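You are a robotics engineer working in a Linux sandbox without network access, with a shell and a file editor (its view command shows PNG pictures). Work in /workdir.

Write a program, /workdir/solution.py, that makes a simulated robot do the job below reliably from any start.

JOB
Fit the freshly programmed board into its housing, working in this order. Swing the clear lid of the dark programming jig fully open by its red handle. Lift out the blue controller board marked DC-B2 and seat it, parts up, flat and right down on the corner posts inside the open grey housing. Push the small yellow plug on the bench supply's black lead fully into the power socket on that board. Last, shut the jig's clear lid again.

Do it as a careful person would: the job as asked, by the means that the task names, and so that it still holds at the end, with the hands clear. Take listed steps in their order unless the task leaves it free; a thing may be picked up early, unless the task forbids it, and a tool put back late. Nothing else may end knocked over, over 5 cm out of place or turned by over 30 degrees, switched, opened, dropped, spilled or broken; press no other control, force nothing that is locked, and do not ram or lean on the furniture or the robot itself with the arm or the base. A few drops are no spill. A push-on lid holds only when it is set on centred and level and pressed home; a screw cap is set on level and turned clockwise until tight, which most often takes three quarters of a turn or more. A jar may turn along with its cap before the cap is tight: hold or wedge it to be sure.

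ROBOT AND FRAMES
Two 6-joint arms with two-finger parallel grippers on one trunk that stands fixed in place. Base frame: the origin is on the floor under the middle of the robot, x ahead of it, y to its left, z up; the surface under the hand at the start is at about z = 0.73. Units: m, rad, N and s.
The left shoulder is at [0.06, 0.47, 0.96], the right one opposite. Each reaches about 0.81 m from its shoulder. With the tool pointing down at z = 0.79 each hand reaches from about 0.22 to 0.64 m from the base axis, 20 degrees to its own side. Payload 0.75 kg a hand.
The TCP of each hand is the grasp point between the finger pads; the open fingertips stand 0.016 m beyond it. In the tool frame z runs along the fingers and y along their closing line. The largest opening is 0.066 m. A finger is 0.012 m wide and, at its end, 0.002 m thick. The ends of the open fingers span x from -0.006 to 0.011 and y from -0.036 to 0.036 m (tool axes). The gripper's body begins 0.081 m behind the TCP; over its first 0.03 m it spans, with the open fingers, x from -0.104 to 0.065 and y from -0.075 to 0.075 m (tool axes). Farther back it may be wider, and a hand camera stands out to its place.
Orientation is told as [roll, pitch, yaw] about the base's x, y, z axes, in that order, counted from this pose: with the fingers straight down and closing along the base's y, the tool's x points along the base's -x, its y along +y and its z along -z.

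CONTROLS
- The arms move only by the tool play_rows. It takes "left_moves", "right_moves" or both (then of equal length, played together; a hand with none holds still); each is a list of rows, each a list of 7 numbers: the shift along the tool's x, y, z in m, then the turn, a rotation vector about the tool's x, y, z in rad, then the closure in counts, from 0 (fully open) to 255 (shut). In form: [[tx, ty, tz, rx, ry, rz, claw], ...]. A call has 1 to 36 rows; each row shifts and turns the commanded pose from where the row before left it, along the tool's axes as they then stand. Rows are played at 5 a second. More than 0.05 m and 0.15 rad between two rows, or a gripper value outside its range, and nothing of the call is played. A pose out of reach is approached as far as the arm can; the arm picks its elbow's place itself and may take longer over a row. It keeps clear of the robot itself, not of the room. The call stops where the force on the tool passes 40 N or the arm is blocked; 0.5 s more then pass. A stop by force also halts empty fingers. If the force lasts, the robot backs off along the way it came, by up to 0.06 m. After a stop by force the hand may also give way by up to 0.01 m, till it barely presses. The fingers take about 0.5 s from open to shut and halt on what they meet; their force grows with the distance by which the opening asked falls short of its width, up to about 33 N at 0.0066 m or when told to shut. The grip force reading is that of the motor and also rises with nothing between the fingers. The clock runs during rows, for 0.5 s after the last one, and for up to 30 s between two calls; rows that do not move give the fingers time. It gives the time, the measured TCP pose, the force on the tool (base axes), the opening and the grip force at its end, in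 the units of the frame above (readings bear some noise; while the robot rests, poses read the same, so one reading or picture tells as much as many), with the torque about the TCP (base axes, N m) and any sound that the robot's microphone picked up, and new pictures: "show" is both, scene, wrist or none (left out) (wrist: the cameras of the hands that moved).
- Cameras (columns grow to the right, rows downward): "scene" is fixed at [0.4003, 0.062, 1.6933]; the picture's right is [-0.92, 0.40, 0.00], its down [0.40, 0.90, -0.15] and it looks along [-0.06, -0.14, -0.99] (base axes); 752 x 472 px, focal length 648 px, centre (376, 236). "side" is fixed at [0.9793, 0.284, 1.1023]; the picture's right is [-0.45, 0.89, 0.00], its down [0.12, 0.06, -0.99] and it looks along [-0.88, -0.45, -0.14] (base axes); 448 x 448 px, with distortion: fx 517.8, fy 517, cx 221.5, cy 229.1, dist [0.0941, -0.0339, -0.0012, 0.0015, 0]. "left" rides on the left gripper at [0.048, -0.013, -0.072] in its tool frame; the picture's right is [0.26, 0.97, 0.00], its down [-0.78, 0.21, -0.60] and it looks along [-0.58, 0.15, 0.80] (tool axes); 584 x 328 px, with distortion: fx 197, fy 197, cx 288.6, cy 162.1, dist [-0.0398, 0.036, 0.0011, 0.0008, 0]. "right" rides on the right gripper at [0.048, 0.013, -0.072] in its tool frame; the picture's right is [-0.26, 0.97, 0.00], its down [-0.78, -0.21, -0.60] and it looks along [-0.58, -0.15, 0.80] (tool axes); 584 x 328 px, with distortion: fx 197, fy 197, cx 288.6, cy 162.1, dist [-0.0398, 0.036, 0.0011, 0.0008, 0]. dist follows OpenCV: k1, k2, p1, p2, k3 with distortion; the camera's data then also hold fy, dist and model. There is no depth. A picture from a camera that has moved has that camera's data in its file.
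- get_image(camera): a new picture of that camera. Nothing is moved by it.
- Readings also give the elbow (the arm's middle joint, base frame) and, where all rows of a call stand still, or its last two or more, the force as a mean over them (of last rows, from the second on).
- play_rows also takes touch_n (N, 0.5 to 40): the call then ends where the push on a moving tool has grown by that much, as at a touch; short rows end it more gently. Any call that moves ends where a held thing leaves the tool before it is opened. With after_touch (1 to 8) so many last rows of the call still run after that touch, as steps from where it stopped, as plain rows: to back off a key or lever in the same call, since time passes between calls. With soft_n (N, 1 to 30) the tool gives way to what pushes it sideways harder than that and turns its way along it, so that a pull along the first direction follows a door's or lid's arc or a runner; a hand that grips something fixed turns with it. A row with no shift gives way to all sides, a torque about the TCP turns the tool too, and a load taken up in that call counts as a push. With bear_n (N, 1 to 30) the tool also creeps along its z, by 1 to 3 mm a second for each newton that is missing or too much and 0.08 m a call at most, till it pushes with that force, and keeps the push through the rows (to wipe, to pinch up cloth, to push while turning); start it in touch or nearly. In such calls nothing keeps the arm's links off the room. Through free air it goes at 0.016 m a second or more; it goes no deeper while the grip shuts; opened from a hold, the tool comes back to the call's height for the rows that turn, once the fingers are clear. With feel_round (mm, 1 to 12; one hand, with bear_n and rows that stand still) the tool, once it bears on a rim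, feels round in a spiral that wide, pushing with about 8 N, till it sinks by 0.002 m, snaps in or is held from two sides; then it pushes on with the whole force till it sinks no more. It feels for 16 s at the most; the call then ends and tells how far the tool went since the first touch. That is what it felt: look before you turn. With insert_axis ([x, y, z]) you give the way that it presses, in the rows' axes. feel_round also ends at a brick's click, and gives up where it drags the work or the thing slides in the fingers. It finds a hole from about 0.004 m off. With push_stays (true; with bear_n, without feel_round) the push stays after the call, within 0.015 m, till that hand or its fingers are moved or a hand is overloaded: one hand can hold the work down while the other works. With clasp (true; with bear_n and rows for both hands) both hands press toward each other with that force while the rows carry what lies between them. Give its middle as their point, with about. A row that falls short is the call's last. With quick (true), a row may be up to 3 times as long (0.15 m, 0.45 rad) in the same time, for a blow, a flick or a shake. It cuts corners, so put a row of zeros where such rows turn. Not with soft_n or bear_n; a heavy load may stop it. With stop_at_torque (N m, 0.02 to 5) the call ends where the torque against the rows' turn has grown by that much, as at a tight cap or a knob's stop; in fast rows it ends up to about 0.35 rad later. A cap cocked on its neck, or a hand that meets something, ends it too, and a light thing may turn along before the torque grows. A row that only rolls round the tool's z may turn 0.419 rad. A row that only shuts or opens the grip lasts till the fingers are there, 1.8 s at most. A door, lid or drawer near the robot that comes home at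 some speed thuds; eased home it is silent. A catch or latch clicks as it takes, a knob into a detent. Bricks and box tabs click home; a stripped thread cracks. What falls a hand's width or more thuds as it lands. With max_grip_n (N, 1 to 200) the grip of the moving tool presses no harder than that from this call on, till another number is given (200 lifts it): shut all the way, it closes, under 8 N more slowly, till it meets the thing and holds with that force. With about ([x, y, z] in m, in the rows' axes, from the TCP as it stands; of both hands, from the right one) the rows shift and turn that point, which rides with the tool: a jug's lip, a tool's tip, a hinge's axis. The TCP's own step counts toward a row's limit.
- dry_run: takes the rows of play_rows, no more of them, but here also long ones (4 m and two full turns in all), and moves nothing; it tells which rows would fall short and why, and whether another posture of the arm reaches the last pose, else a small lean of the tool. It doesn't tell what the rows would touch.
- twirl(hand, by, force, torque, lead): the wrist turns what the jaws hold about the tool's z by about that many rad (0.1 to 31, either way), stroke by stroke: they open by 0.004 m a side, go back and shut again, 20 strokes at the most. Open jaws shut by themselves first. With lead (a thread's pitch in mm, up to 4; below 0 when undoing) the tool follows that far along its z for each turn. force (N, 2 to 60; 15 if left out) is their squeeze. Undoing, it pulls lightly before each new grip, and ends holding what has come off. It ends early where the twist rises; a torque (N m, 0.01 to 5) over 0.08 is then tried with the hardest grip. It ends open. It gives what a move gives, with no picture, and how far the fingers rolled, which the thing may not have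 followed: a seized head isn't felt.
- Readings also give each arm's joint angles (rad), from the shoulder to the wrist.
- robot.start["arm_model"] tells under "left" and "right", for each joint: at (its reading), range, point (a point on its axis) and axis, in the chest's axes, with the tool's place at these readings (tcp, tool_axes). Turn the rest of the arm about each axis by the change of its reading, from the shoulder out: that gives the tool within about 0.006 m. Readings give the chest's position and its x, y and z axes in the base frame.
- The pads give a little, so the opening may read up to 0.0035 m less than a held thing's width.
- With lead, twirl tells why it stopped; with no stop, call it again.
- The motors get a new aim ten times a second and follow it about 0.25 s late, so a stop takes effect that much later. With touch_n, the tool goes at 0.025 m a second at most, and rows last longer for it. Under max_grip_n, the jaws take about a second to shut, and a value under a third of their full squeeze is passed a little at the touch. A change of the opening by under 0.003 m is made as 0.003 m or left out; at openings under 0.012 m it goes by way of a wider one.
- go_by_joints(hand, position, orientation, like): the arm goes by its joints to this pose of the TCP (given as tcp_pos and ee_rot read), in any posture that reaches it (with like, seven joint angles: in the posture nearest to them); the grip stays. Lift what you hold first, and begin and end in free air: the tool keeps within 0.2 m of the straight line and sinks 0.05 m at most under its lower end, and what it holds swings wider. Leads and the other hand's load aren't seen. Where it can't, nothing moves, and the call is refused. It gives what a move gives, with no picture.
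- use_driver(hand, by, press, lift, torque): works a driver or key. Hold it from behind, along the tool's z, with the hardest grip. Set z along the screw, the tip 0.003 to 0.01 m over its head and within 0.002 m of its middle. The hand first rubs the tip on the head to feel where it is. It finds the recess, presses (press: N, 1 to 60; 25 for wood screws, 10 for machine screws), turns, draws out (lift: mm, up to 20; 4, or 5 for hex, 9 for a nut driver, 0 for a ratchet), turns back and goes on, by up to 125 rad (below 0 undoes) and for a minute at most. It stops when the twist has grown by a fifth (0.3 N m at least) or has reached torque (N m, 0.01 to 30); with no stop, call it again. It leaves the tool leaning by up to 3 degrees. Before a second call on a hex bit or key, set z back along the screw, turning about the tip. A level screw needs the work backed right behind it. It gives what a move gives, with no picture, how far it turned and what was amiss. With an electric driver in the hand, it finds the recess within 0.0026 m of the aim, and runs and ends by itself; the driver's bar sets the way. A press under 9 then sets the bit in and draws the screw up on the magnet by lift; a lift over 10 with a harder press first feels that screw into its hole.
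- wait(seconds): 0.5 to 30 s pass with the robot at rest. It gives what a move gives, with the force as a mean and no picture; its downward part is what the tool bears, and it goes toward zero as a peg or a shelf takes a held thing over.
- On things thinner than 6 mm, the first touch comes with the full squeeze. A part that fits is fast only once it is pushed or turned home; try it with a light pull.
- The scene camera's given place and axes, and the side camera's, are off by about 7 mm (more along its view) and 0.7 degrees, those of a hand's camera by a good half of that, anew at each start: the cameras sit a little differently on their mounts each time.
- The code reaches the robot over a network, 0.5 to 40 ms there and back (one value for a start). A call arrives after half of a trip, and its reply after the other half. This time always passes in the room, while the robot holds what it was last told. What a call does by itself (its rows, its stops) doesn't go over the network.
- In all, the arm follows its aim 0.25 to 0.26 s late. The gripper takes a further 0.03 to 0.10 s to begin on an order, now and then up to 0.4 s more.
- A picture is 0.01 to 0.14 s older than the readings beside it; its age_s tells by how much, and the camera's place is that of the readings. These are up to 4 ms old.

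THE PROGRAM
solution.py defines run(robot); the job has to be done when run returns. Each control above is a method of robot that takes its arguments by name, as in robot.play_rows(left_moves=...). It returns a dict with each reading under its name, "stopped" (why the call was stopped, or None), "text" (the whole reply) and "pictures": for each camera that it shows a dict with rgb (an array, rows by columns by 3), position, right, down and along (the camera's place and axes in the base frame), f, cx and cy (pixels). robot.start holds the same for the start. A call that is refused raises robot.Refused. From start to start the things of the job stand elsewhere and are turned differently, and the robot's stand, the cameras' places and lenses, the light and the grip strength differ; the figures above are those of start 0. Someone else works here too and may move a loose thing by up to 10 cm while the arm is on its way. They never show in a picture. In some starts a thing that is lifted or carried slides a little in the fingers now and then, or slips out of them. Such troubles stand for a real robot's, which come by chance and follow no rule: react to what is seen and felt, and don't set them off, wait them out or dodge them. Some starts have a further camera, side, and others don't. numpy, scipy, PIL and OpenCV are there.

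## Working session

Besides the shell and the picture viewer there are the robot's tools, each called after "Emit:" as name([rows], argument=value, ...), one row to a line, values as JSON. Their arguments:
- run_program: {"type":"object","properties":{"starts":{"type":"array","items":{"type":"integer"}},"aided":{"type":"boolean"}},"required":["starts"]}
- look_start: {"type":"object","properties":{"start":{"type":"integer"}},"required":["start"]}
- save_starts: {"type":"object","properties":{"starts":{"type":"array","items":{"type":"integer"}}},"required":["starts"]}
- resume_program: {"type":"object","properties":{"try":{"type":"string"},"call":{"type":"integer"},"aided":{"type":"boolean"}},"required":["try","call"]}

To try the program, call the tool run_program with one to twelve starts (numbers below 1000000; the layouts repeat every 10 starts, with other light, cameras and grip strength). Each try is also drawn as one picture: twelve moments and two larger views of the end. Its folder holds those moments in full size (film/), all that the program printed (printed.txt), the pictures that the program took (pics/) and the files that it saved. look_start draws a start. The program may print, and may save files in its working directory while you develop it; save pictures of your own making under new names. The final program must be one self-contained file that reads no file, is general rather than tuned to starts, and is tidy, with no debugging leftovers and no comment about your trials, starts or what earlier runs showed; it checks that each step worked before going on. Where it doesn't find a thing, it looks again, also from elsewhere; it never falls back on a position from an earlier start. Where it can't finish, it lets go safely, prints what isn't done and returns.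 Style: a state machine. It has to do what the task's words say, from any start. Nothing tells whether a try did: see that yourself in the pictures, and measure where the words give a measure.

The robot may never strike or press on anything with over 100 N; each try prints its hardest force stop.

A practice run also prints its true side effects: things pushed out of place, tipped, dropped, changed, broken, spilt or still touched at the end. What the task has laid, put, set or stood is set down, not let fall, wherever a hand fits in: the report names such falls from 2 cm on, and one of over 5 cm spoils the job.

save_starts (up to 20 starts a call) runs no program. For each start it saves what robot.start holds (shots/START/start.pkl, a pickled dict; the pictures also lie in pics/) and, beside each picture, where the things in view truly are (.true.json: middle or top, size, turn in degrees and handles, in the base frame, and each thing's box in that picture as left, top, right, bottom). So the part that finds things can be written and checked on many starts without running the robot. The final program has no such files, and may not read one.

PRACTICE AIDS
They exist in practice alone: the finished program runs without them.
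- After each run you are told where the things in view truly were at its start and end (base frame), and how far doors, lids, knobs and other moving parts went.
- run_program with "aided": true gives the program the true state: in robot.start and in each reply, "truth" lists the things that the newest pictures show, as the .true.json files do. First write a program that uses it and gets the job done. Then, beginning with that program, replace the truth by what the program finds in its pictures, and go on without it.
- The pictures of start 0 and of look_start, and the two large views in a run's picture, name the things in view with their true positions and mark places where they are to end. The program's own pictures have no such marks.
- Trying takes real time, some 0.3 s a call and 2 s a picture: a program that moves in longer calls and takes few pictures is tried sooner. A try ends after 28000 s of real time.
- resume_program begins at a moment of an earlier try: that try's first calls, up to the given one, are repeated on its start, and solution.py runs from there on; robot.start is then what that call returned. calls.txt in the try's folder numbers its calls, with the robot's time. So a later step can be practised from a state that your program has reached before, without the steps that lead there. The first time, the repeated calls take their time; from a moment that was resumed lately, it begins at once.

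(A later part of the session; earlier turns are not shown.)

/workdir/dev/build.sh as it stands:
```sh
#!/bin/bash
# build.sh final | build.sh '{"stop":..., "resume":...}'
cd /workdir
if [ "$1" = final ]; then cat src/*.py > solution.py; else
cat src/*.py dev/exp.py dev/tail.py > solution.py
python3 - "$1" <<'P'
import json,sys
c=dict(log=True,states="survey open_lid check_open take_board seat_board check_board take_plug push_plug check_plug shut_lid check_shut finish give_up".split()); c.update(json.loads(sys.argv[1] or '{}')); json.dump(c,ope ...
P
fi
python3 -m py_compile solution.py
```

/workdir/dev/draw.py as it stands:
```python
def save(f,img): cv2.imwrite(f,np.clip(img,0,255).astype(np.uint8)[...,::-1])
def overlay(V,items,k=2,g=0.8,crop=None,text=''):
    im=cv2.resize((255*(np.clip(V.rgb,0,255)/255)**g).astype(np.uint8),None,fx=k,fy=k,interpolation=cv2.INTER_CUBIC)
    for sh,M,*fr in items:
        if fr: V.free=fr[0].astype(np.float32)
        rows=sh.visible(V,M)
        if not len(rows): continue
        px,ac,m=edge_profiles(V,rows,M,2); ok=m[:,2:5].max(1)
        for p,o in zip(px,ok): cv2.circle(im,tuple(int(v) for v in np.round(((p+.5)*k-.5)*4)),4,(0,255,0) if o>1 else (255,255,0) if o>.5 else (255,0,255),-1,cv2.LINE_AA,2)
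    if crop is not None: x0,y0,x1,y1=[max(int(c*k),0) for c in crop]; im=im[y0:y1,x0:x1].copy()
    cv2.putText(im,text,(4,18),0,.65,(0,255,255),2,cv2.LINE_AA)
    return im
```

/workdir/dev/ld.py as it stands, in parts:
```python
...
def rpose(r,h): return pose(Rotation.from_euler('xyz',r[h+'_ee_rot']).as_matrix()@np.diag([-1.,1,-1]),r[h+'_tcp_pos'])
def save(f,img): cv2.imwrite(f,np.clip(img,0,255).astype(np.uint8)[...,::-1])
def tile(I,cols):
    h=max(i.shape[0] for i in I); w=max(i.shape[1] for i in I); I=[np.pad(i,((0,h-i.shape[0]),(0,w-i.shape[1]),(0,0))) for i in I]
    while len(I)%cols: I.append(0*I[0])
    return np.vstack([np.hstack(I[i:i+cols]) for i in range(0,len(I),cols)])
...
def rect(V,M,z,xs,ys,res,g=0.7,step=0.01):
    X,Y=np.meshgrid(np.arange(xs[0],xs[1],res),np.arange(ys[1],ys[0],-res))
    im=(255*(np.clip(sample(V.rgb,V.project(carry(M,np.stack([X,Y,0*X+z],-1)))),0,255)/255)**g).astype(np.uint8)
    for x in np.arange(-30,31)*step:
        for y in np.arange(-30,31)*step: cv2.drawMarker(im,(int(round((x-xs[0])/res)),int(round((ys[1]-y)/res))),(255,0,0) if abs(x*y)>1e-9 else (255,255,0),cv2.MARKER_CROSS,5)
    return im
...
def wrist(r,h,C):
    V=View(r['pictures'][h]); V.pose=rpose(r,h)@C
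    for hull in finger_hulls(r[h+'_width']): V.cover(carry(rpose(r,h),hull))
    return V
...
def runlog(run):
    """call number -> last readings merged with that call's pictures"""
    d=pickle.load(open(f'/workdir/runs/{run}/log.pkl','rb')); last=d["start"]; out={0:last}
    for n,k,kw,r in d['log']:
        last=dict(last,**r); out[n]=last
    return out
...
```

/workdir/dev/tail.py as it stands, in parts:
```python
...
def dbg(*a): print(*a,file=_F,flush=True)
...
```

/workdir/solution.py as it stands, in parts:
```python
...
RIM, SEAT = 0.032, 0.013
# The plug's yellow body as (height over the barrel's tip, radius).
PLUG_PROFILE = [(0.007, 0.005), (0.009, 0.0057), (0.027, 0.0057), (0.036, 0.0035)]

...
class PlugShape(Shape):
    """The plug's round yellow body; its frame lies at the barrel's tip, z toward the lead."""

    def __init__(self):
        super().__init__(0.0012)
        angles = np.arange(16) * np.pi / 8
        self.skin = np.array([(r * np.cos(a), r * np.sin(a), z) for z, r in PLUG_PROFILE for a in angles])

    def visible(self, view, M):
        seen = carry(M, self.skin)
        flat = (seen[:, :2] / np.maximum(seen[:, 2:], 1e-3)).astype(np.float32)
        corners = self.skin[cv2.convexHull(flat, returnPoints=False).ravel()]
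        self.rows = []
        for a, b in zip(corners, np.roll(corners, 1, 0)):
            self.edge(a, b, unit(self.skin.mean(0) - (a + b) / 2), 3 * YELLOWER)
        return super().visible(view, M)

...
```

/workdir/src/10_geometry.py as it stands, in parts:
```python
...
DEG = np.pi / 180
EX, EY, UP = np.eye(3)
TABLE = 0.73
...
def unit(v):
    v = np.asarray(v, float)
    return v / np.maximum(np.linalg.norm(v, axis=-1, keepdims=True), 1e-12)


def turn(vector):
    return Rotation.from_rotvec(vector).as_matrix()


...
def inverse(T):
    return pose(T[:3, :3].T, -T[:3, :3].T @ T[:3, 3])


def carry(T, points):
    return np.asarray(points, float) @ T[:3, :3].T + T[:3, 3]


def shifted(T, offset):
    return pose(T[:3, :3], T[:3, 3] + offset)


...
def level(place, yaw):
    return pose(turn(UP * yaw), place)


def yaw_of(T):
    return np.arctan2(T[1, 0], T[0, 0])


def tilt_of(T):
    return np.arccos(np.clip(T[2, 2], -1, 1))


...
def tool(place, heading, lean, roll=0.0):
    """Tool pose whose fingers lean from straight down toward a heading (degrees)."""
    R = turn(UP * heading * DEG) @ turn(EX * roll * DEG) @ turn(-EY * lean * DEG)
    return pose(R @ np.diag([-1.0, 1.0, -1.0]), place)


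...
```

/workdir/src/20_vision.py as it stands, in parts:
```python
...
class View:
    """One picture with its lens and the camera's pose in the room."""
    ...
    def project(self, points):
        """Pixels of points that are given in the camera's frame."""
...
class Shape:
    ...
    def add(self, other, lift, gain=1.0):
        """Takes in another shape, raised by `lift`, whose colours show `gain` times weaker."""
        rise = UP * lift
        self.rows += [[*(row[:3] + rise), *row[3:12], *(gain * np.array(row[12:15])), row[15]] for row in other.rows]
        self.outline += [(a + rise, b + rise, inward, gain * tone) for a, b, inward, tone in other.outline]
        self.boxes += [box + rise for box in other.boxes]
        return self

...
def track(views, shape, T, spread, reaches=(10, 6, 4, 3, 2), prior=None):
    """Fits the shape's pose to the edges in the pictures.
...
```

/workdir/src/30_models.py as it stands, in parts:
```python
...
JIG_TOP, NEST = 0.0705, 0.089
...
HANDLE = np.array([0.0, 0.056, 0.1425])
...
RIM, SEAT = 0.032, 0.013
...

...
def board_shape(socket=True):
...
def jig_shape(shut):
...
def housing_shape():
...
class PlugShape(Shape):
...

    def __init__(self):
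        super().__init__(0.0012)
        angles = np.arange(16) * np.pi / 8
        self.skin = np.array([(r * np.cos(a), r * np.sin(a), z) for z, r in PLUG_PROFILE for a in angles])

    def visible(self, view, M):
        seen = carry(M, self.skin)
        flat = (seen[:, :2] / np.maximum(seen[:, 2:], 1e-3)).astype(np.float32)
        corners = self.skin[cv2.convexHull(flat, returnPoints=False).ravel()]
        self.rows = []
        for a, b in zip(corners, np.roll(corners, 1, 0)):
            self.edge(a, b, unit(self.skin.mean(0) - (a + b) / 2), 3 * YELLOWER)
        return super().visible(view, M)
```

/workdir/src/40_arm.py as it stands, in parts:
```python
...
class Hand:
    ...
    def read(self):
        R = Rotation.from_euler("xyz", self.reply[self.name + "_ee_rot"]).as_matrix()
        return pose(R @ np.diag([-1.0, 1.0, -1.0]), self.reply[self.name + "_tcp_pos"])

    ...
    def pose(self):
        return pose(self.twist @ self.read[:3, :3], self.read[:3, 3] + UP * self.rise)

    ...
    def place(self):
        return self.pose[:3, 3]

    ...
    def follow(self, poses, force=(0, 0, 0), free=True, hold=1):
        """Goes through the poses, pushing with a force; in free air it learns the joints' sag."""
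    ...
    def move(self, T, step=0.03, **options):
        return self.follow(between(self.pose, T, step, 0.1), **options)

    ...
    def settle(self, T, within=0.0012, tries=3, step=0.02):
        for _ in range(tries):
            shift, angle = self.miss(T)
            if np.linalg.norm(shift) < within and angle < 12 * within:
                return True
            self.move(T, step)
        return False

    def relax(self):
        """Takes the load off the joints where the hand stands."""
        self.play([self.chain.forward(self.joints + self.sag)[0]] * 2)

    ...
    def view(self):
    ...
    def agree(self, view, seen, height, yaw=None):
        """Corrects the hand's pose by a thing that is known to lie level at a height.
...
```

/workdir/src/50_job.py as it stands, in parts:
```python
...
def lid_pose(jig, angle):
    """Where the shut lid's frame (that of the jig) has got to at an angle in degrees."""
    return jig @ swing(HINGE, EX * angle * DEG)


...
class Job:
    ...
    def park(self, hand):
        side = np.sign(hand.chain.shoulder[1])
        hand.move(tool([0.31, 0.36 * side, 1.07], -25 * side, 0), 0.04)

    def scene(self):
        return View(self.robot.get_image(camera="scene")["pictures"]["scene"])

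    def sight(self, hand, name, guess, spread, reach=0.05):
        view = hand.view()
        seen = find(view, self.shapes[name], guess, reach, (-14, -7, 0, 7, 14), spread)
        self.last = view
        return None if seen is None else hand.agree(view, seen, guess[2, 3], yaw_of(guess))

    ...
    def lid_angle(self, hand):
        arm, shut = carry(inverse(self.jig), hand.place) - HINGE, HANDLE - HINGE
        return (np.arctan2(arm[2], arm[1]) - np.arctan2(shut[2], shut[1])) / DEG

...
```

```bash
cd /workdir
python3 - <<'P'
s=open('src/30_models.py').read()
s=s.replace("""# The plug's yellow body as (height over the barrel's tip, radius).
PLUG_PROFILE = [(0.007, 0.005), (0.009, 0.0057), (0.027, 0.0057), (0.036, 0.0035)]""","""# The plug's frame lies in the middle of its foot, z toward the lead: (height, radius) of its body.
PLUG_PROFILE = [(0.0, 0.0045), (0.003, 0.0062), (0.026, 0.0062), (0.036, 0.0037)]""")
s=s.replace('''"""The plug's round yellow body; its frame lies at the barrel's tip, z toward the lead."""''','''"""The plug's round yellow body, whose outline depends on the view."""''')
open('src/30_models.py','w').write(s)
P
cat > dev/p5.py <<'P'
exec(open('dev/ld.py').read())
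sh=housing_shape(); sh.rows=[r for r in sh.rows if not (0.005<r[2]<0.012)]; sh.add(board_shape(),SEAT)
st=pickle.load(open('runs/008_start0/st_94_push_plug.pkl','rb'))[0]; C=st['hands'][1]['mount']
tw=turn(np.array([.1,.5,-2])*DEG); I=[]; ps=PlugShape(); data=[]
for run,ns in (('008_start0',(75,79,82,86,90,92,97,99,101)),('010_start0',(96,99,102,107,114,120))):
  L=runlog(run)
  for n in ns:
    V=wrist(L[n],'right',C); P=rpose(L[n],'right'); V.pose=pose(tw@P[:3,:3],P[:3,3]+[.0,-.002,-.001])@C
    tr={t['name']:t for t in L[n]['truth'] if 'centre' in t}
    Hn=level(np.array(tr['controller board']['centre'])*[1,1,0]+UP*.73,45*DEG)
    T,m=track([V],sh,Hn,[.01]*3+[.05]*3,(14,10,6,4,3,2)); V.pose=Hn@inverse(T)@V.pose
    p=tr['supply lead plug']; G=level(np.array(p['centre'])-UP*.018,0)
    for sp in (0.002,0.06):
        F,mp=track([V],ps,shifted(G,[.003,.002,0]),[.01]*3+[sp,sp,.001],(10,6,4,3,2))
        print(n,f'{m:.2f} {mp:.2f}',((carry(F,UP*.018)-p['centre'])*1e3).round(1),f'tilt {tilt_of(F)/DEG:.1f}/{p["tilt"]}',end=' | ')
    print(); data.append((V,F))
    px=V.project(carry(inverse(V.pose),p['centre'])); I.append(overlay(V,[(ps,inverse(V.pose)@F)],4,crop=(px[0]-25,px[1]-40,px[0]+25,px[1]+45),text=str(n)))
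save('view/a.png',tile(I,8))
P
python3 dev/p5.py
```

```text
75 0.79 0.91 [ 0.4 -2.4 -2.7] tilt 0.0/0 | 75 0.79 0.94 [ 0.5 -2.4 -2.9] tilt 1.0/0 | 
79 0.69 0.92 [-1.2 -3.3 -0.1] tilt 0.0/0 | 79 0.69 0.97 [-3.4 -3.8  2.4] tilt 2.5/0 | 
82 0.67 0.94 [-3.3 -3.8  2.3] tilt 0.0/0 | 82 0.67 0.95 [-4.3 -4.   3.4] tilt 1.6/0 | 
86 0.71 0.92 [-3.2 -4.1  2.3] tilt 0.0/0 | 86 0.71 0.94 [-4.7 -4.4  3.5] tilt 2.3/0 | 
90 0.72 0.87 [-3.5 -2.3  1. ] tilt 0.0/0 | 90 0.72 0.91 [-4.4 -2.4  1.7] tilt 2.4/0 | 
92 0.71 0.71 [ 3.6 -1.7 -2.6] tilt 0.0/3 | 92 0.71 0.73 [ 3.7 -1.9 -2.6] tilt 1.0/3 | 
97 0.67 0.59 [-1.6  2.6  2.5] tilt 0.0/3 | 97 0.67 0.88 [-2.2  2.4  3.1] tilt 3.4/3 | 
99 0.63 0.58 [-1.   0.4  1.6] tilt 0.0/4 | 99 0.63 0.82 [-1.3  2.1  1.1] tilt 3.8/4 | 
101 0.63 0.59 [-0.7  2.9 -1.1] tilt 0.0/4 | 101 0.63 0.70 [-1.5  2.5 -0.2] tilt 1.9/4 | 
96 0.59 0.80 [ 2.4 -2.  -1.4] tilt 0.0/2 | 96 0.59 0.80 [ 2.1 -2.2 -1.1] tilt 1.0/2 | 
99 0.59 0.68 [0.1 1.4 0.4] tilt 0.0/2 | 99 0.59 0.67 [-0.2  1.2  0.8] tilt 0.7/2 | 
102 0.58 0.66 [0.3 1.1 1. ] tilt 0.0/2 | 102 0.58 0.86 [-1.5  0.4  2.6] tilt 2.6/2 | 
107 0.60 0.73 [ 0.8  0.8 -0.2] tilt 0.0/1 | 107 0.60 0.79 [-1.  -0.5  1.3] tilt 2.3/1 | 
114 0.64 0.86 [ 2.8  3.7 -1. ] tilt 0.0/7 | 114 0.64 0.90 [ 1.8  3.2 -0.2] tilt 1.6/7 | 
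120 0.57 0.86 [ 2.5  2.7 -1.7] tilt 0.0/7 | 120 0.57 0.86 [ 2.6  2.6 -1.7] tilt 0.4/7 | 
```

View /workdir/view/a.png

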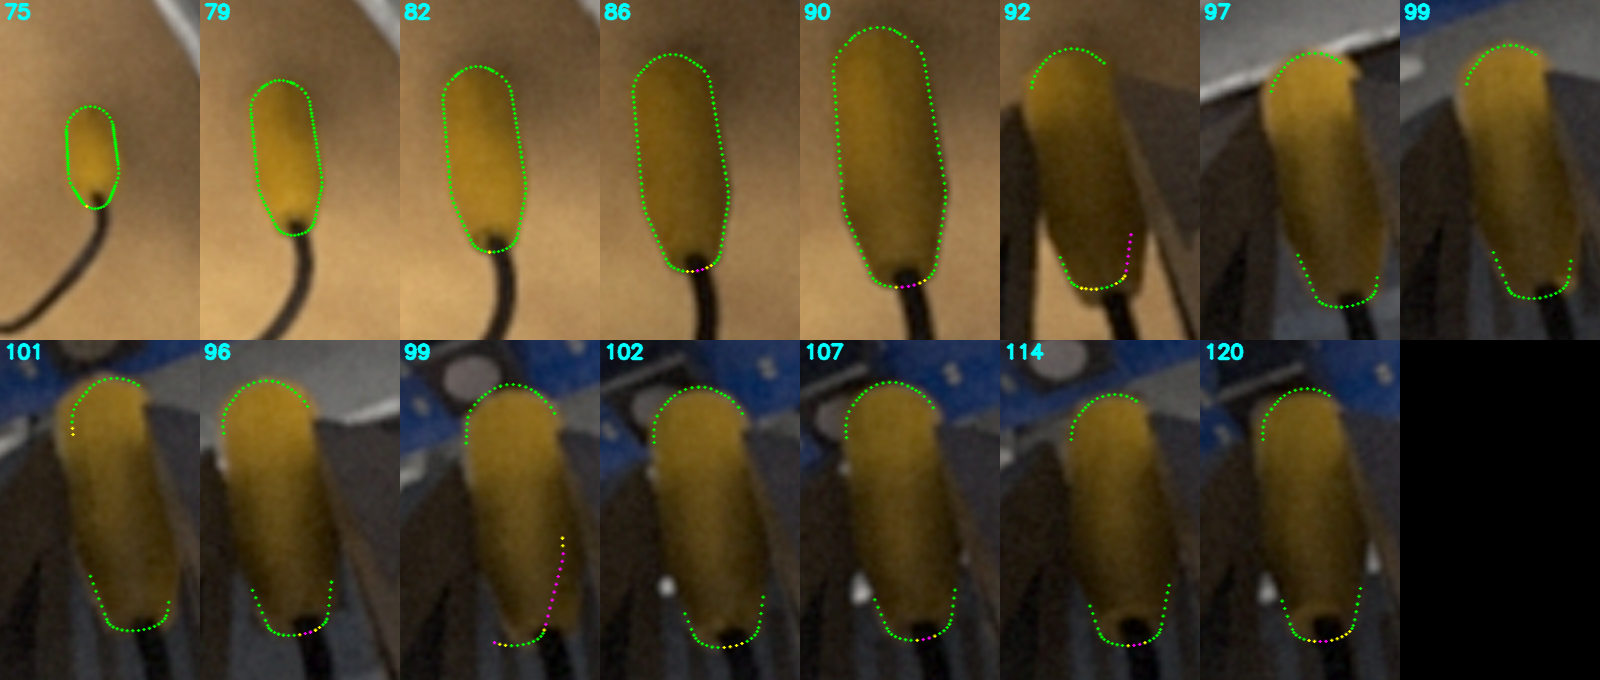

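```bash
cd /workdir && python3 - <<'P'
s=open('src/30_models.py').read()
s=s.replace("[(0.0, 0.0045), (0.003, 0.0062), (0.026, 0.0062), (0.036, 0.0037)]","[(0.0, 0.0048), (0.002, 0.0065), (0.026, 0.0065), (0.036, 0.0039)]")
open('src/30_models.py','w').write(s)
P
cat > dev/exp.py <<'P'
def tr(n): return np.array(_S['truth'][n]['centre'])
def take_plug(self):
    self.park(self.hands[0])
    hand = self.hands[1]
    self.plug = level([0.441, -0.170, TABLE], 0)
    heading, lean = 35, 18
    def grip(): 
        T = tool(carry(self.plug, UP * 0.022), heading, lean)
        return T @ pose(np.eye(3), [-0.002, 0, -0.008])
    hand.move(shifted(grip(), -0.11 * grip()[:3, 2]))
    hand.grip(0.028)
    for away in (0.06, 0.03, 0.0, 0.0):
        view = hand.view()
        T, m = track([view], self.shapes['plug'], self.plug, [0.01, 0.01, 0.003, 0.01, 0.01, 0.001], (16, 10, 6, 4, 3, 2))
        self.plug = hand.agree(view, pose(np.eye(3), T[:3, 3]), TABLE)
        hand.settle(shifted(grip(), -away * grip()[:3, 2]), 0.001 + 0.05 * away)
    hand.grip(0)
    hand.view()
    self.held = inverse(hand.pose) @ self.plug
    hand.move(shifted(hand.pose, UP * 0.06), 0.01)
    hand.move(tool([0.39, -0.10, 0.82], 40, lean))
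    hand.view()
    return "push_plug"
def exp(self, offs=(0.0,), forces=(2, 4, 6, 8, 10, 13, 16, 20, 24)):
    l, r = self.hands
    for off in offs:
        for h in (0.008, 0.003, 0.003):
            r.view()
            goal = tr('controller board') * [1, 1, 0] + [0.0226, 0.0198, 0.7535 + 0.018 + h] + off * np.array([-.707, .707, 0])
            r.settle(shifted(r.pose, goal - tr('supply lead plug')), 0.001, 2)
        r.view()
        dbg('OFF', off, (tr('supply lead plug') - goal) * 1e3)
        top = r.pose
        r.move(shifted(top, -0.004 * UP), 0.002, free=False)
        for f in forces:
            r.follow([shifted(r.pose, -0.001 * UP)], -f * UP, free=False, hold=2)
            r.view()
        if r.place[2] < top[2, 3] - 0.007: break
        r.relax()
        r.move(shifted(top, 0.005 * UP), 0.004)
    r.relax()
    r.grip(0.026)
    r.view()
    return None
Job.take_plug = take_plug
Job.push_plug = exp
P
dev/build.sh '{"resume":"/workdir/runs/008_start0/st_72_take_plug.pkl"}'
cat > dev/d.sh <<'E'
#!/bin/bash
# d.sh run [from-regex] : short dbg
sed -n "/${2:-.}/,\$p" /workdir/runs/$1/dbg.txt | sed 's/| jig [^|]*//; s/| hou [^|]*//; s/\[ */[/g; s/  */ /g; s/-0\. /0 /g' | cut -c1-${3:-150}
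E
chmod +x dev/d.sh
```

```text
(no output)
```

Emit:
resume_program(try="008_start0", call=72, aided=true)

```text
start 0: the program ran to its end; ended at 129 s after 50 calls; force stops 0; side effects: psu lead is still touched; picture: runs/011_start0/film.png
truly, at the start (base frame, m): programming jig lid middle [0.487, 0.036, 0.843], turned to -0.0 degrees (shut 0.0, open 95.0); controller board middle [0.484, 0.039, 0.823], turned -135.0 degrees; controller housing top [0.375, -0.12, 0.741], turned -135.0 degrees; supply lead plug middle [0.441, -0.17, 0.748], turned -67.0 degrees; programming jig power button middle [0.367, 0.039, 0.758], slid to -0.0 (shut 0.0, open 0.002); firmware dial middle [0.395, 0.078, 0.76], turned to 0.0 degrees (shut 0.0, open 90.0); controller housing middle [0.375, -0.12, 0.746], turned -135.0 degrees; jig test key middle [0.45, 0.121, 0.75], slid to -0.0 (shut 0.0, open 0.002); programming jig middle [0.491, 0.032, 0.788], turned -135.0 degrees; jig program key middle [0.477, 0.148, 0.75], slid to -0.0 (shut 0.0, open 0.002); housing cover middle [0.12, -0.262, 0.734], turned -135.0 degrees; memory chip middle [0.365, -0.314, 0.734], turned -138.0 degrees; memory chip middle [0.333, -0.346, 0.734], turned -135.0 degrees; memory chip middle [0.301, -0.378, 0.734], turned -132.0 degrees; programming jig cord middle [0.537, -0.094, 0.746]; programming jig plug middle [0.558, -0.163, 0.751], turned -135.0 degrees
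truly, at the end (base frame, m): programming jig lid middle [0.542, -0.019, 0.918], turned to 94.5 degrees (shut 0.0, open 95.0); controller board middle [0.368, -0.13, 0.747], turned -137.0 degrees; controller housing top [0.368, -0.127, 0.741], turned -137.0 degrees; supply lead plug middle [0.391, -0.111, 0.772], turned -65.0 degrees; controller housing middle [0.368, -0.127, 0.746], turned -137.0 degrees; programming jig cord middle [0.533, -0.091, 0.745]; programming jig power button middle [0.365, 0.045, 0.758], slid to -0.0 (shut 0.0, open 0.002); programming jig plug middle [0.557, -0.162, 0.751], turned -135.0 degrees; programming jig middle [0.489, 0.036, 0.788], turned -136.0 degrees; jig spring pins middle [0.482, 0.044, 0.814], slid to -0.0 (shut 0.0, open 0.001); firmware dial middle [0.393, 0.084, 0.76], turned to 0.0 degrees (shut 0.0, open 90.0); supply lead middle [0.591, -0.123, 0.743]; memory chip middle [0.365, -0.314, 0.734], turned -138.0 degrees; jig test key middle [0.449, 0.126, 0.75], slid to -0.0 (shut 0.0, open 0.002); memory chip middle [0.333, -0.346, 0.734], turned -135.0 degrees; terminal screwdriver middle [0.409, -0.381, 0.738], turned -140.0 degrees
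truly, parts that move: programming jig lid turns from 0 (shut) to 95 (open) degrees: -0 at the start, -0 to 94.5 on the way, 94.5 at the end; programming jig power button slides from 0 (shut) to 2 (open) mm: -0 at the start, -0 to -0 on the way, -0 at the end; firmware dial turns from 0 (shut) to 90 (open) degrees: 0 at the start, 0 to 0 on the way, 0 at the end; jig test key slides from 0 (shut) to 2 (open) mm: -0 at the start, -0 to -0 on the way, -0 at the end; jig program key slides from 0 (shut) to 2 (open) mm: -0 at the start, -0 to -0 on the way, -0 at the end; jig spring pins slides from 0 (shut) to 1 (open) mm: -0 at the start, -0 to -0 on the way, -0 at the end; supply output button slides from 0 (shut) to 2 (open) mm: -0 at the start, -0 to -0 on the way, -0 at the end; supply voltage dial turns from 0 (shut) to 120 (open) degrees: 0 at the start, 0 to 0 on the way, 0 at the end
take_plug@72 push_plug@92
```

```bash
cd /workdir && dev/d.sh 011_start0 | sed 's/| lid [^|]*//'
```

```text
== take_plug 72
73 l at [309. 364.7 1072.1] miss [1. -4.7 -2.1] 1.2 w65.9
74 r at [414.7 -189.8 860.2] miss [-2. 0 4.6] 0.8 w65.9
75 r grip (0.028,) w28.0 0.1
 T brd 377,-120,747 y-135 t0 | plg 441,-170,748 y-67 t0
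 agree r [441.1 -167.7 730. ] y0.0 t0.0 twist [0.5 0.3 -2.2] rise 0.8
77 r at [427.9 -178.7 815.8] miss [-2.5 0. 1.4] 0.4 w28.0
 T brd 377,-120,747 y-135 t0 | plg 441,-170,748 y-67 t0
 agree r [442.9 -168.4 730. ] y0.0 t0.0 twist [0.5 0.3 -2.2] rise 3.1
79 r at [436.8 -174.1 788.9] miss [-1.9 0.1 -0.2] 0.3 w28.0
 T brd 377,-120,747 y-135 t0 | plg 441,-170,748 y-67 t0
 agree r [443.1 -168.8 730. ] y0.0 t0.0 twist [0.5 0.3 -2.2] rise 2.4
81 r at [444.3 -168.9 760.2] miss [-1.6 -0.2 0. ] 0.3 w28.0
82 r at [444.3 -167.2 761.8] miss [-1.6 -1.9 -1.6] 0.2 w28.0
83 r at [443.5 -168.6 761. ] miss [-0.8 -0.5 -0.8] 0.2 w28.0
 T brd 377,-120,747 y-135 t0 | plg 442,-169,748 y-67 t6
 agree r [443. -168.6 730. ] y0.0 t0.0 twist [0.5 0.3 -2.2] rise 0.3
85 r at [440.3 -168.6 759.9] miss [2.3 -0.3 0.3] 0.5 w28.0
86 r at [441.8 -168.9 758.7] miss [0.8 0 1.5] 0.6 w28.0
87 r at [443.3 -170.2 760.2] miss [-0.7 1.3 0. ] 0.4 w28.0
88 r grip (0,) w12.3 32.8
 T brd 377,-120,747 y-135 t0 | plg 444,-170,750 y-63 t6
90 r at [442.8 -170.2 821.7] miss [1.4 0.5 -0.2] 0.4 w12.5
91 r at [389.1 -101. 818.1] miss [0.9 1. 1.9] 0.4 w12.5
 T brd 377,-120,747 y-135 t0 | plg 389,-102,806 y-57 t10
== push_plug 92
 T brd 377,-120,747 y-135 t0 | plg 389,-102,806 y-57 t10
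94 r at [400.8 -98.6 791.8] miss [-1.1 -0.6 -0.2] 0.2 w12.5
95 r at [400.9 -97.7 792.7] miss [-1.2 -1.5 -1.1] 0.5 w12.5
 T brd 377,-120,747 y-135 t0 | plg 401,-98,781 y-57 t9
97 r at [400.2 -100.2 786.3] miss [-0.7 0.3 -0.1] 0.3 w12.5
 T brd 377,-120,747 y-135 t0 | plg 400,-101,775 y-57 t9
99 r at [399.3 -99.6 785.2] miss [0.5 0.2 0.6] 0.3 w12.5
 T brd 377,-120,747 y-135 t0 | plg 399,-100,773 y-57 t9
OFF 0.0 [-0.6 0.2 -1.5]
101 r at [399.6 -98.7 784.5] miss [-0.3 -0.9 -3.3] 0.2 F[0. 0. 0.] read [-7.7 -7.8 10.2] w12.5
102 r at [399.4 -98.9 784.3] miss [0.2 0.2 -0.8] 0.4 F[0 0 -2.] read [-0.7 -1.2 10.6] w12.5
 T brd 375,-121,747 y-135 t0 | plg 399,-100,773 y-58 t9
104 r at [399.2 -99.4 784.3] miss [0.2 0.5 -1. ] 0.6 F[0 0 -4.] read [-4.8 -7.6 12.2] w12.5
 T brd 375,-121,747 y-135 t0 | plg 399,-100,772 y-58 t9
106 r at [398.8 -99.8 784. ] miss [0.4 0.4 -0.7] 0.4 F[0 0 -6.] read [0.2 -1.8 16. ] w12.3
 T brd 375,-122,747 y-135 t0 | plg 399,-100,772 y-58 t9
108 r at [398.3 -100.8 783.5] miss [0.5 1. -0.5] 0.7 F[0 0 -8.] read [-4.3 -6.6 17.2] w12.3
 T brd 374,-123,747 y-135 t0 | plg 398,-101,772 y-59 t9
110 r at [398.1 -101.2 783.3] miss [0.2 0.4 -0.8] 0.4 F[0 0 -10.] read [-2.4 -4. 21. ] w12.3
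 T brd 373,-123,747 y-135 t0 | plg 398,-102,772 y-60 t9
 ! 112 play_rows None [('heard', 'snap')]
112 r at [396.2 -102.9 781.5] miss [1.9 1.7 0.8] 1.0 F[0 0 -13.] read [-2.6 -3.6 25.4] w12.2
 T brd 373,-123,747 y-135 t0 | plg 396,-104,771 y-64 t1
114 r at [394.8 -104.3 780.8] miss [1.4 1.4 -0.3] 0.8 F[0 0 -16.] read [-3.4 -3.6 30.4] w12.2
 T brd 371,-124,747 y-135 t0 | plg 394,-105,771 y-64 t0
116 r at [391.1 -107.7 775. ] miss [3.7 3.4 4.8] 1.5 F[0 0 -20.] read [-4.2 -5.6 32.6] w12.2
 T brd 368,-127,747 y-136 t0 | plg 391,-108,771 y-65 t0
118 r at [389.1 -109.7 771.5] miss [2. 2. 2.5] 1.1 F[0 0 -24.] read [-3. -2.6 38.9] w12.2
 T brd 366,-129,747 y-136 t0 | plg 389,-109,771 y-65 t0
121 r grip (0.026,) w26.2 0.1
 T brd 368,-130,747 y-137 t0 | plg 391,-111,772 y-65 t0
scores 76:0.81 78:0.90 80:0.89 84:0.76
```

```bash
cd /workdir
cat > dev/exp.py <<'P'
def handle_grip(self, angle, lean):
    place = carry(lid_pose(self.jig, angle), HANDLE - 0.02 * EX)
    return tool(place, yaw_of(self.jig) / DEG, lean, 0.5 * angle)
def open_lid(self):
    hand = self.hands[1]
    lean = self.lid_lean = 52
    back = self.jig[:3, :3] @ unit(UP - 0.8 * EX)
    hand.move(shifted(self.handle_grip(0, 25), 0.11 * back - 0.03 * self.jig[:3, 1]))
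    self.jig = self.sight(hand, "shut", self.jig, self.ROUGH)
    hand.grip(0.03)
    hand.settle(shifted(self.handle_grip(0, lean), 0.04 * back), 0.003, 2)
    self.jig = self.sight(hand, "shut", self.jig, self.FINE)
    hand.settle(self.handle_grip(0, lean), 0.002)
    hand.grip(0)
    force = 2.0
    for _ in range(22):
        angle = self.lid_angle(hand)
        step = 2 if angle < 8 else 16
        path = np.minimum(angle + np.arange(1, step / 2 + 1) * 2, 96)
        tangent = unit(self.handle_grip(path[-1] + 1, lean)[:3, 3] - self.handle_grip(path[-1], lean)[:3, 3])
        hand.follow([self.handle_grip(a, lean) for a in path], force * tangent, free=False)
        gained = self.lid_angle(hand) - angle
        dbg('ANG', round(angle + gained, 1), force)
        if angle < 12: self.scene()
        if angle > 88 and gained < 1: break
        force = force + 1.5 if gained < 0.6 * step else max(1, 0.5 * force)
    hand.relax()
    hand.grip(0.03)
    hand.view()
    hand.move(shifted(hand.pose, -0.04 * hand.pose[:3, 2]), 0.012)
    hand.view()
    hand.move(shifted(hand.pose, -0.05 * hand.pose[:3, 2]), 0.02)
    hand.view()
    self.park(hand)
    self.scene()
    return None
Job.open_lid = open_lid
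Job.handle_grip = handle_grip
P
dev/build.sh
```

```text
(no output)
```

Emit:
run_program(starts=[11,23], aided=true)

```text
start 11: the program ran to its end; ended at 71 s after 44 calls; force stops 0; side effects: jig was pushed out of place; picture: runs/012_start11/film.png
truly, at the start (base frame, m): programming jig lid middle [0.522, 0.072, 0.843], turned to -0.0 degrees (shut 0.0, open 95.0); controller board middle [0.52, 0.074, 0.823], turned -135.0 degrees; controller housing top [0.41, -0.085, 0.741], turned -135.0 degrees; supply lead plug middle [0.443, -0.199, 0.748], turned 125.0 degrees; programming jig power button middle [0.403, 0.074, 0.758], slid to -0.0 (shut 0.0, open 0.002); firmware dial middle [0.431, 0.114, 0.76], turned to 0.0 degrees (shut 0.0, open 90.0); controller housing middle [0.41, -0.085, 0.746], turned -135.0 degrees; housing cover middle [0.156, -0.226, 0.734], turned -135.0 degrees; jig test key middle [0.485, 0.157, 0.75], slid to -0.0 (shut 0.0, open 0.002); programming jig middle [0.527, 0.067, 0.788], turned -135.0 degrees; memory chip middle [0.4, -0.279, 0.734], turned -138.0 degrees; memory chip middle [0.368, -0.31, 0.734], turned -135.0 degrees; memory chip middle [0.337, -0.342, 0.734], turned -132.0 degrees
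truly, at the end (base frame, m): programming jig lid middle [0.642, -0.043, 0.918], turned to 89.5 degrees (shut 0.0, open 95.0); controller board middle [0.605, 0.029, 0.824], turned -150.0 degrees; controller housing top [0.41, -0.085, 0.741], turned -135.0 degrees; supply lead plug middle [0.443, -0.199, 0.748], turned 125.0 degrees; memory chip middle [0.337, -0.342, 0.734], turned -132.0 degrees; lithium cell middle [0.254, -0.428, 0.739], turned -133.0 degrees; lithium cell middle [0.219, -0.393, 0.739], turned -131.0 degrees; memory chip middle [0.368, -0.31, 0.734], turned -135.0 degrees; lithium cell middle [0.286, -0.46, 0.739], turned -135.0 degrees; memory chip middle [0.4, -0.279, 0.734], turned -138.0 degrees; chip erase key middle [0.483, -0.443, 0.762], slid to -0.0 (shut 0.0, open 0.002); charger start key middle [0.393, -0.533, 0.76], slid to -0.0 (shut 0.0, open 0.002); terminal screwdriver middle [0.444, -0.345, 0.738], turned -140.0 degrees; chip write key middle [0.508, -0.418, 0.762], slid to -0.0 (shut 0.0, open 0.002); charger storage key middle [0.358, -0.568, 0.76], slid to -0.0 (shut 0.0, open 0.002); chip socket lever middle [0.546, -0.512, 0.814], turned to 85.0 degrees (shut 0.0, open 85.0)
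truly, parts that move: programming jig lid turns from 0 (shut) to 95 (open) degrees: -0 at the start, -0 to 95 on the way, 89.5 at the end; programming jig power button slides from 0 (shut) to 2 (open) mm: -0 at the start, -0 to -0 on the way, -0 at the end; firmware dial turns from 0 (shut) to 90 (open) degrees: 0 at the start, 0 to 0 on the way, 0 at the end; jig test key slides from 0 (shut) to 2 (open) mm: -0 at the start, -0 to -0 on the way, -0 at the end; chip erase key slides from 0 (shut) to 2 (open) mm: -0 at the start, -0 to -0 on the way, -0 at the end; charger start key slides from 0 (shut) to 2 (open) mm: -0 at the start, -0 to -0 on the way, -0 at the end; chip write key slides from 0 (shut) to 2 (open) mm: -0 at the start, -0 to -0 on the way, -0 at the end; charger storage key slides from 0 (shut) to 2 (open) mm: -0 at the start, -0 to -0 on the way, -0 at the end
survey@0 open_lid@3

start 23: the program ran to its end; ended at 81 s after 47 calls; force stops 0; side effects: jig was pushed out of place; picture: runs/012_start23/film.png
truly, at the start (base frame, m): programming jig lid middle [0.452, 0.001, 0.843], turned to -0.0 degrees (shut 0.0, open 95.0); controller board middle [0.449, 0.004, 0.823], turned -135.0 degrees; controller housing top [0.339, -0.156, 0.741], turned -135.0 degrees; supply lead plug middle [0.44, -0.271, 0.748], turned -122.0 degrees; firmware dial middle [0.36, 0.043, 0.76], turned to 0.0 degrees (shut 0.0, open 90.0); programming jig power button middle [0.332, 0.003, 0.758], slid to -0.0 (shut 0.0, open 0.002); controller housing middle [0.339, -0.156, 0.746], turned -135.0 degrees; jig test key middle [0.415, 0.086, 0.75], slid to -0.0 (shut 0.0, open 0.002); programming jig middle [0.456, -0.004, 0.788],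 turned -135.0 degrees; jig program key middle [0.442, 0.113, 0.75], slid to -0.0 (shut 0.0, open 0.002); programming jig plug middle [0.523, -0.198, 0.751], turned -135.0 degrees; programming jig cord middle [0.501, -0.129, 0.746]; memory chip middle [0.33, -0.349, 0.734], turned -138.0 degrees; memory chip middle [0.298, -0.381, 0.734], turned -135.0 degrees; terminal screwdriver middle [0.373, -0.416, 0.738], turned -140.0 degrees; memory chip middle [0.266, -0.413, 0.734], turned -132.0 degrees
truly, at the end (base frame, m): programming jig lid middle [0.568, -0.128, 0.918], turned to 91.6 degrees (shut 0.0, open 95.0); controller board middle [0.528, -0.053, 0.824], turned -152.0 degrees; controller housing top [0.339, -0.156, 0.741], turned -135.0 degrees; supply lead plug middle [0.44, -0.271, 0.748], turned -122.0 degrees; memory chip middle [0.298, -0.381, 0.734], turned -135.0 degrees; memory chip middle [0.33, -0.349, 0.734], turned -138.0 degrees; memory chip middle [0.266, -0.413, 0.734], turned -132.0 degrees; terminal screwdriver middle [0.373, -0.416, 0.738], turned -140.0 degrees; chip write key middle [0.438, -0.489, 0.762], slid to -0.0 (shut 0.0, open 0.002); chip erase key middle [0.412, -0.514, 0.762], slid to -0.0 (shut 0.0, open 0.002); chip socket lever middle [0.475, -0.583, 0.814], turned to 85.0 degrees (shut 0.0, open 85.0); lithium cell middle [0.183, -0.499, 0.739], turned -133.0 degrees; lithium cell middle [0.215, -0.531, 0.739], turned -135.0 degrees; chip socket jaw middle [0.467, -0.552, 0.77], slid to 0.0034 (shut 0.0, open 0.003); charger start key middle [0.322, -0.604, 0.76], slid to -0.0 (shut 0.0, open 0.002); controller housing middle [0.339, -0.156, 0.746], turned -135.0 degrees
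truly, parts that move: programming jig lid turns from 0 (shut) to 95 (open) degrees: -0 at the start, -0 to 95 on the way, 91.6 at the end; firmware dial turns from 0 (shut) to 90 (open) degrees: 0 at the start, 0 to 0 on the way, 0 at the end; programming jig power button slides from 0 (shut) to 2 (open) mm: -0 at the start, -0 to -0 on the way, -0 at the end; jig test key slides from 0 (shut) to 2 (open) mm: -0 at the start, -0 to -0 on the way, -0 at the end; jig program key slides from 0 (shut) to 2 (open) mm: -0 at the start, -0 to -0 on the way, -0 at the end; chip write key slides from 0 (shut) to 2 (open) mm: -0 at the start, -0 to -0 on the way, -0 at the end; chip erase key slides from 0 (shut) to 2 (open) mm: -0 at the start, -0 to -0 on the way, -0 at the end; chip socket lever turns from 0 (shut) to 85 (open) degrees: 85 at the start, 85 to 85 on the way, 85 at the end
survey@0 open_lid@3
```

```bash
cd /workdir && for r in 012_start11 012_start23; do grep -E "ANG|T brd|read" runs/$r/dbg.txt | sed 's/| hou [^|]*//; s/| plg.*//; s/\[ */[/g; s/  */ /g; s/T brd [^|]*|//; s/F\[[^]]*\]//; s/ r at//' | tr '\n' ' ' | sed 's/ \([0-9]* \[\)/\n\1/g' | sed 's/ \[[^]]*\] miss/ m/' | cut -c1-150; echo; done
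```

```text
  lid -0.0    jig 527,67,788 y-135 t0 | lid -0.0    jig 527,67,788 y-135 t0 | lid -0.0 
13 m [0. -0.3 5. ] 0.7  read [-4.9 -4.9 -6. ] w9.1 ANG -0.3 2.0   jig 527,67,788 y-135 t0 | lid 0.2 
15 m [0. -0.2 4.8] 0.5  read [5.5 17.3 -6.6] w9.1 ANG -0.2 3.5   jig 527,67,788 y-135 t0 | lid 0.5 
17 m [-3.6 -1.8 -8.6] 1.4  read [-3.8 5.3 -10.5] w9.4 ANG 5.3 5.0   jig 527,70,788 y-136 t0 | lid 6.2 
19 m [-3. -1.1 -7.9] 1.2  read [14.5 27.7 -7.4] w9.4 ANG 10.5 2.5   jig 527,70,788 y-136 t0 | lid 11.7 
21 m [0.2 -2.7 -2.9] 0.7  read [4.6 13. -8.6] w9.4 ANG 26.9 1.25   jig 527,70,788 y-136 t0 | lid 29.4 
23 m [1.5 -2.6 -2.4] 1.3  read [7.2 14.2 -6.1] w9.6 ANG 42.5 1
24 m [1.5 -1.3 -2.9] 2.0  read [-11.4 -1.7 -1.5] w9.8 ANG 58.1 1
25 m [0.3 0.6 -2.1] 2.4  read [-24.8 -11.6 0.7] w9.9 ANG 74.2 1
26 m [-0.9 1.3 -0.3] 1.8  read [-30. -14.3 2.9] w9.9 ANG 90.8 1
27 m [5.7 -7. -3.7] 1.0  read [-19.1 -4.4 6.2] w9.8 ANG 92.1 1
28 m [-1.1 -0.1 -2.7] 1.4  read [-2.2 8.1 10.8] w9.8 ANG 95.9 2.5
29 m [-12.1 13.1 0. ] 2.9  read [-7.4 5.8 10.3] w9.8 ANG 102.6 4.0
30 m [-27. 33.9 5.3] 5.2  read [1.8 9.1 9.4] w9.9 ANG 112.0 5.5
31 m [-40.3 53.2 11.8] 7.3  read [-8.1 -2. 7.8] w10.6 ANG 119.9 7.0
32 m [-55.1 68.7 15.4] 9.4  read [1.2 2.2 7.7] w10.6 ANG 125.8 8.5
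33 m [-60.2 82.2 12.1] 10.3  read [-20.8 -7.6 10. ] w10.6 ANG 127.7 10.0
34 m [-74. 102.4 16.3] 12.8  read [-10.1 -4.1 10.1] w10.7 ANG 132.9 11.5
35 m [-78.4 113.3 11.6] 13.9  read [-14.5 -4.8 11.7] w11.5 ANG 133.5 13.0   jig 614,10,801 y-152 t10 | lid 95.0    jig 609,20,788 y-152 t0 | lid 89.5 

  lid -0.0    jig 456,-4,788 y-135 t0 | lid -0.0    jig 456,-4,788 y-135 t0 | lid -0.0 
12 m [-0.4 -0.4 4.1] 0.7  read [7.1 15.5 -12.1] w9.5 ANG 1.0 2.0   jig 456,-3,788 y-135 t0 | lid 0.2 
14 m [-0.1 -0.9 4.2] 0.5  read [2.7 10.9 -8.6] w9.5 ANG 1.3 3.5   jig 456,-3,788 y-135 t0 | lid 0.6 
16 m [-2.8 -0.8 -6.1] 1.0  read [-1.4 5.5 -8.4] w9.5 ANG 5.9 5.0   jig 456,-2,788 y-136 t0 | lid 5.3 
18 m [-3. -1.6 -5.6] 0.7  read [4.3 12.9 -9.9] w9.5 ANG 10.1 2.5   jig 456,-2,788 y-136 t0 | lid 9.2 
20 m [-6.1 -0.6 -5.3] 1.5  read [8.1 13.5 -9.5] w9.5 ANG 28.8 1.25   jig 456,-2,788 y-136 t0 | lid 25.9 
22 m [-3.1 0.3 -3.5] 1.2  read [1.4 7.8 -10.3] w9.5 ANG 46.4 1
23 m [-2.7 -0.5 -4. ] 1.9  read [-8.2 1.2 2.2] w9.5 ANG 63.4 1
24 m [-1.5 -1.9 -6. ] 2.0  read [-9.5 1.8 3.4] w9.9 ANG 79.2 1
25 m [-3.3 -1.2 -8.4] 2.1  read [-8.5 0.3 6.4] w10.2 ANG 94.7 1
26 m [-5.1 0.7 -7.7] 2.5  read [-4.7 3.7 7.9] w10.2 ANG 96.6 1
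27 m [-7. 2.8 -7.1] 2.8  read [-4.4 6.3 9.6] w10.2 ANG 97.7 2.5
28 m [-10.7 6.9 -6.3] 3.2  read [4.5 11.2 12.8] w10.2 ANG 99.7 4.0
29 m [-20.5 19. -4.2] 4.8  read [0.5 9.2 11.1] w10.2 ANG 105.4 5.5
30 m [-33.2 37. 0.3] 6.9  read [-0.8 2.2 12.2] w10.2 ANG 112.9 7.0
31 m [-40.1 47.2 3.2] 7.5  read [0.9 -1.1 11.9] w10.5 ANG 116.8 8.5
32 m [-45.1 56.2 4.5] 8.7  read [-5.6 -1.8 11.6] w10.5 ANG 119.6 10.0
33 m [-50.7 66.5 5.6] 10.2  read [-13.9 -4.9 12.3] w10.9 ANG 122.5 11.5
34 m [-56.8 77.2 7. ] 11.3  read [-8.7 -2.8 12.5] w10.9 ANG 125.4 13.0
35 m [-63. 88.4 8.9] 12.8  read [-13.8 -5.6 13.5] w10.9 ANG 128.2 14.5
36 m [-67.8 99.4 9.7] 14.2  read [-14.6 -6.1 14.1] w10.9 ANG 130.4 16.0
37 m [-76. 112.1 10. ] 15.6  read [-8. -5.2 16.8] w10.9 ANG 132.8 17.5
38 m [-81.4 121.9 5.5] 17.0  read [-13.4 -8.1 20. ] w10.9 ANG 133.4 19.0   jig 536,-70,797 y-151 t6 | lid 95.0    jig 533,-64,788 y-152 t0 | lid 91.6 
```

```bash
cd /workdir
cat > dev/h1.py <<'P'
exec(open('dev/ld.py').read())
L=runlog('007_start0'); V=View(L[33]['pictures']['scene'])
sh=jig_shape(False).add(board_shape(),NEST); J,m=track([V],sh,level([.482,.043,.73],44.4*DEG),[.02,.02,.02,.01,.01,.05],(14,10,6,4,3,2)); print(m,J[:3,3])
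A=lid_pose(J,94.5)@pose(np.array([[1,0,0],[0,0,-1],[0,1,0.]]),[0,HANDLE[1],0])
a=rect(V,inverse(V.pose)@A,0,(-.1,.1),(.08,.17),.00025,1.0)
b=rect(V,inverse(V.pose)@J,0.089,(-.12,.12),(-.12,.1),.0004,.7)
save('view/a.png',tile([a,b],2))
P
python3 dev/h1.py
```

```text
0.8433343215187155 [0.4876 0.035  0.723 ]
```

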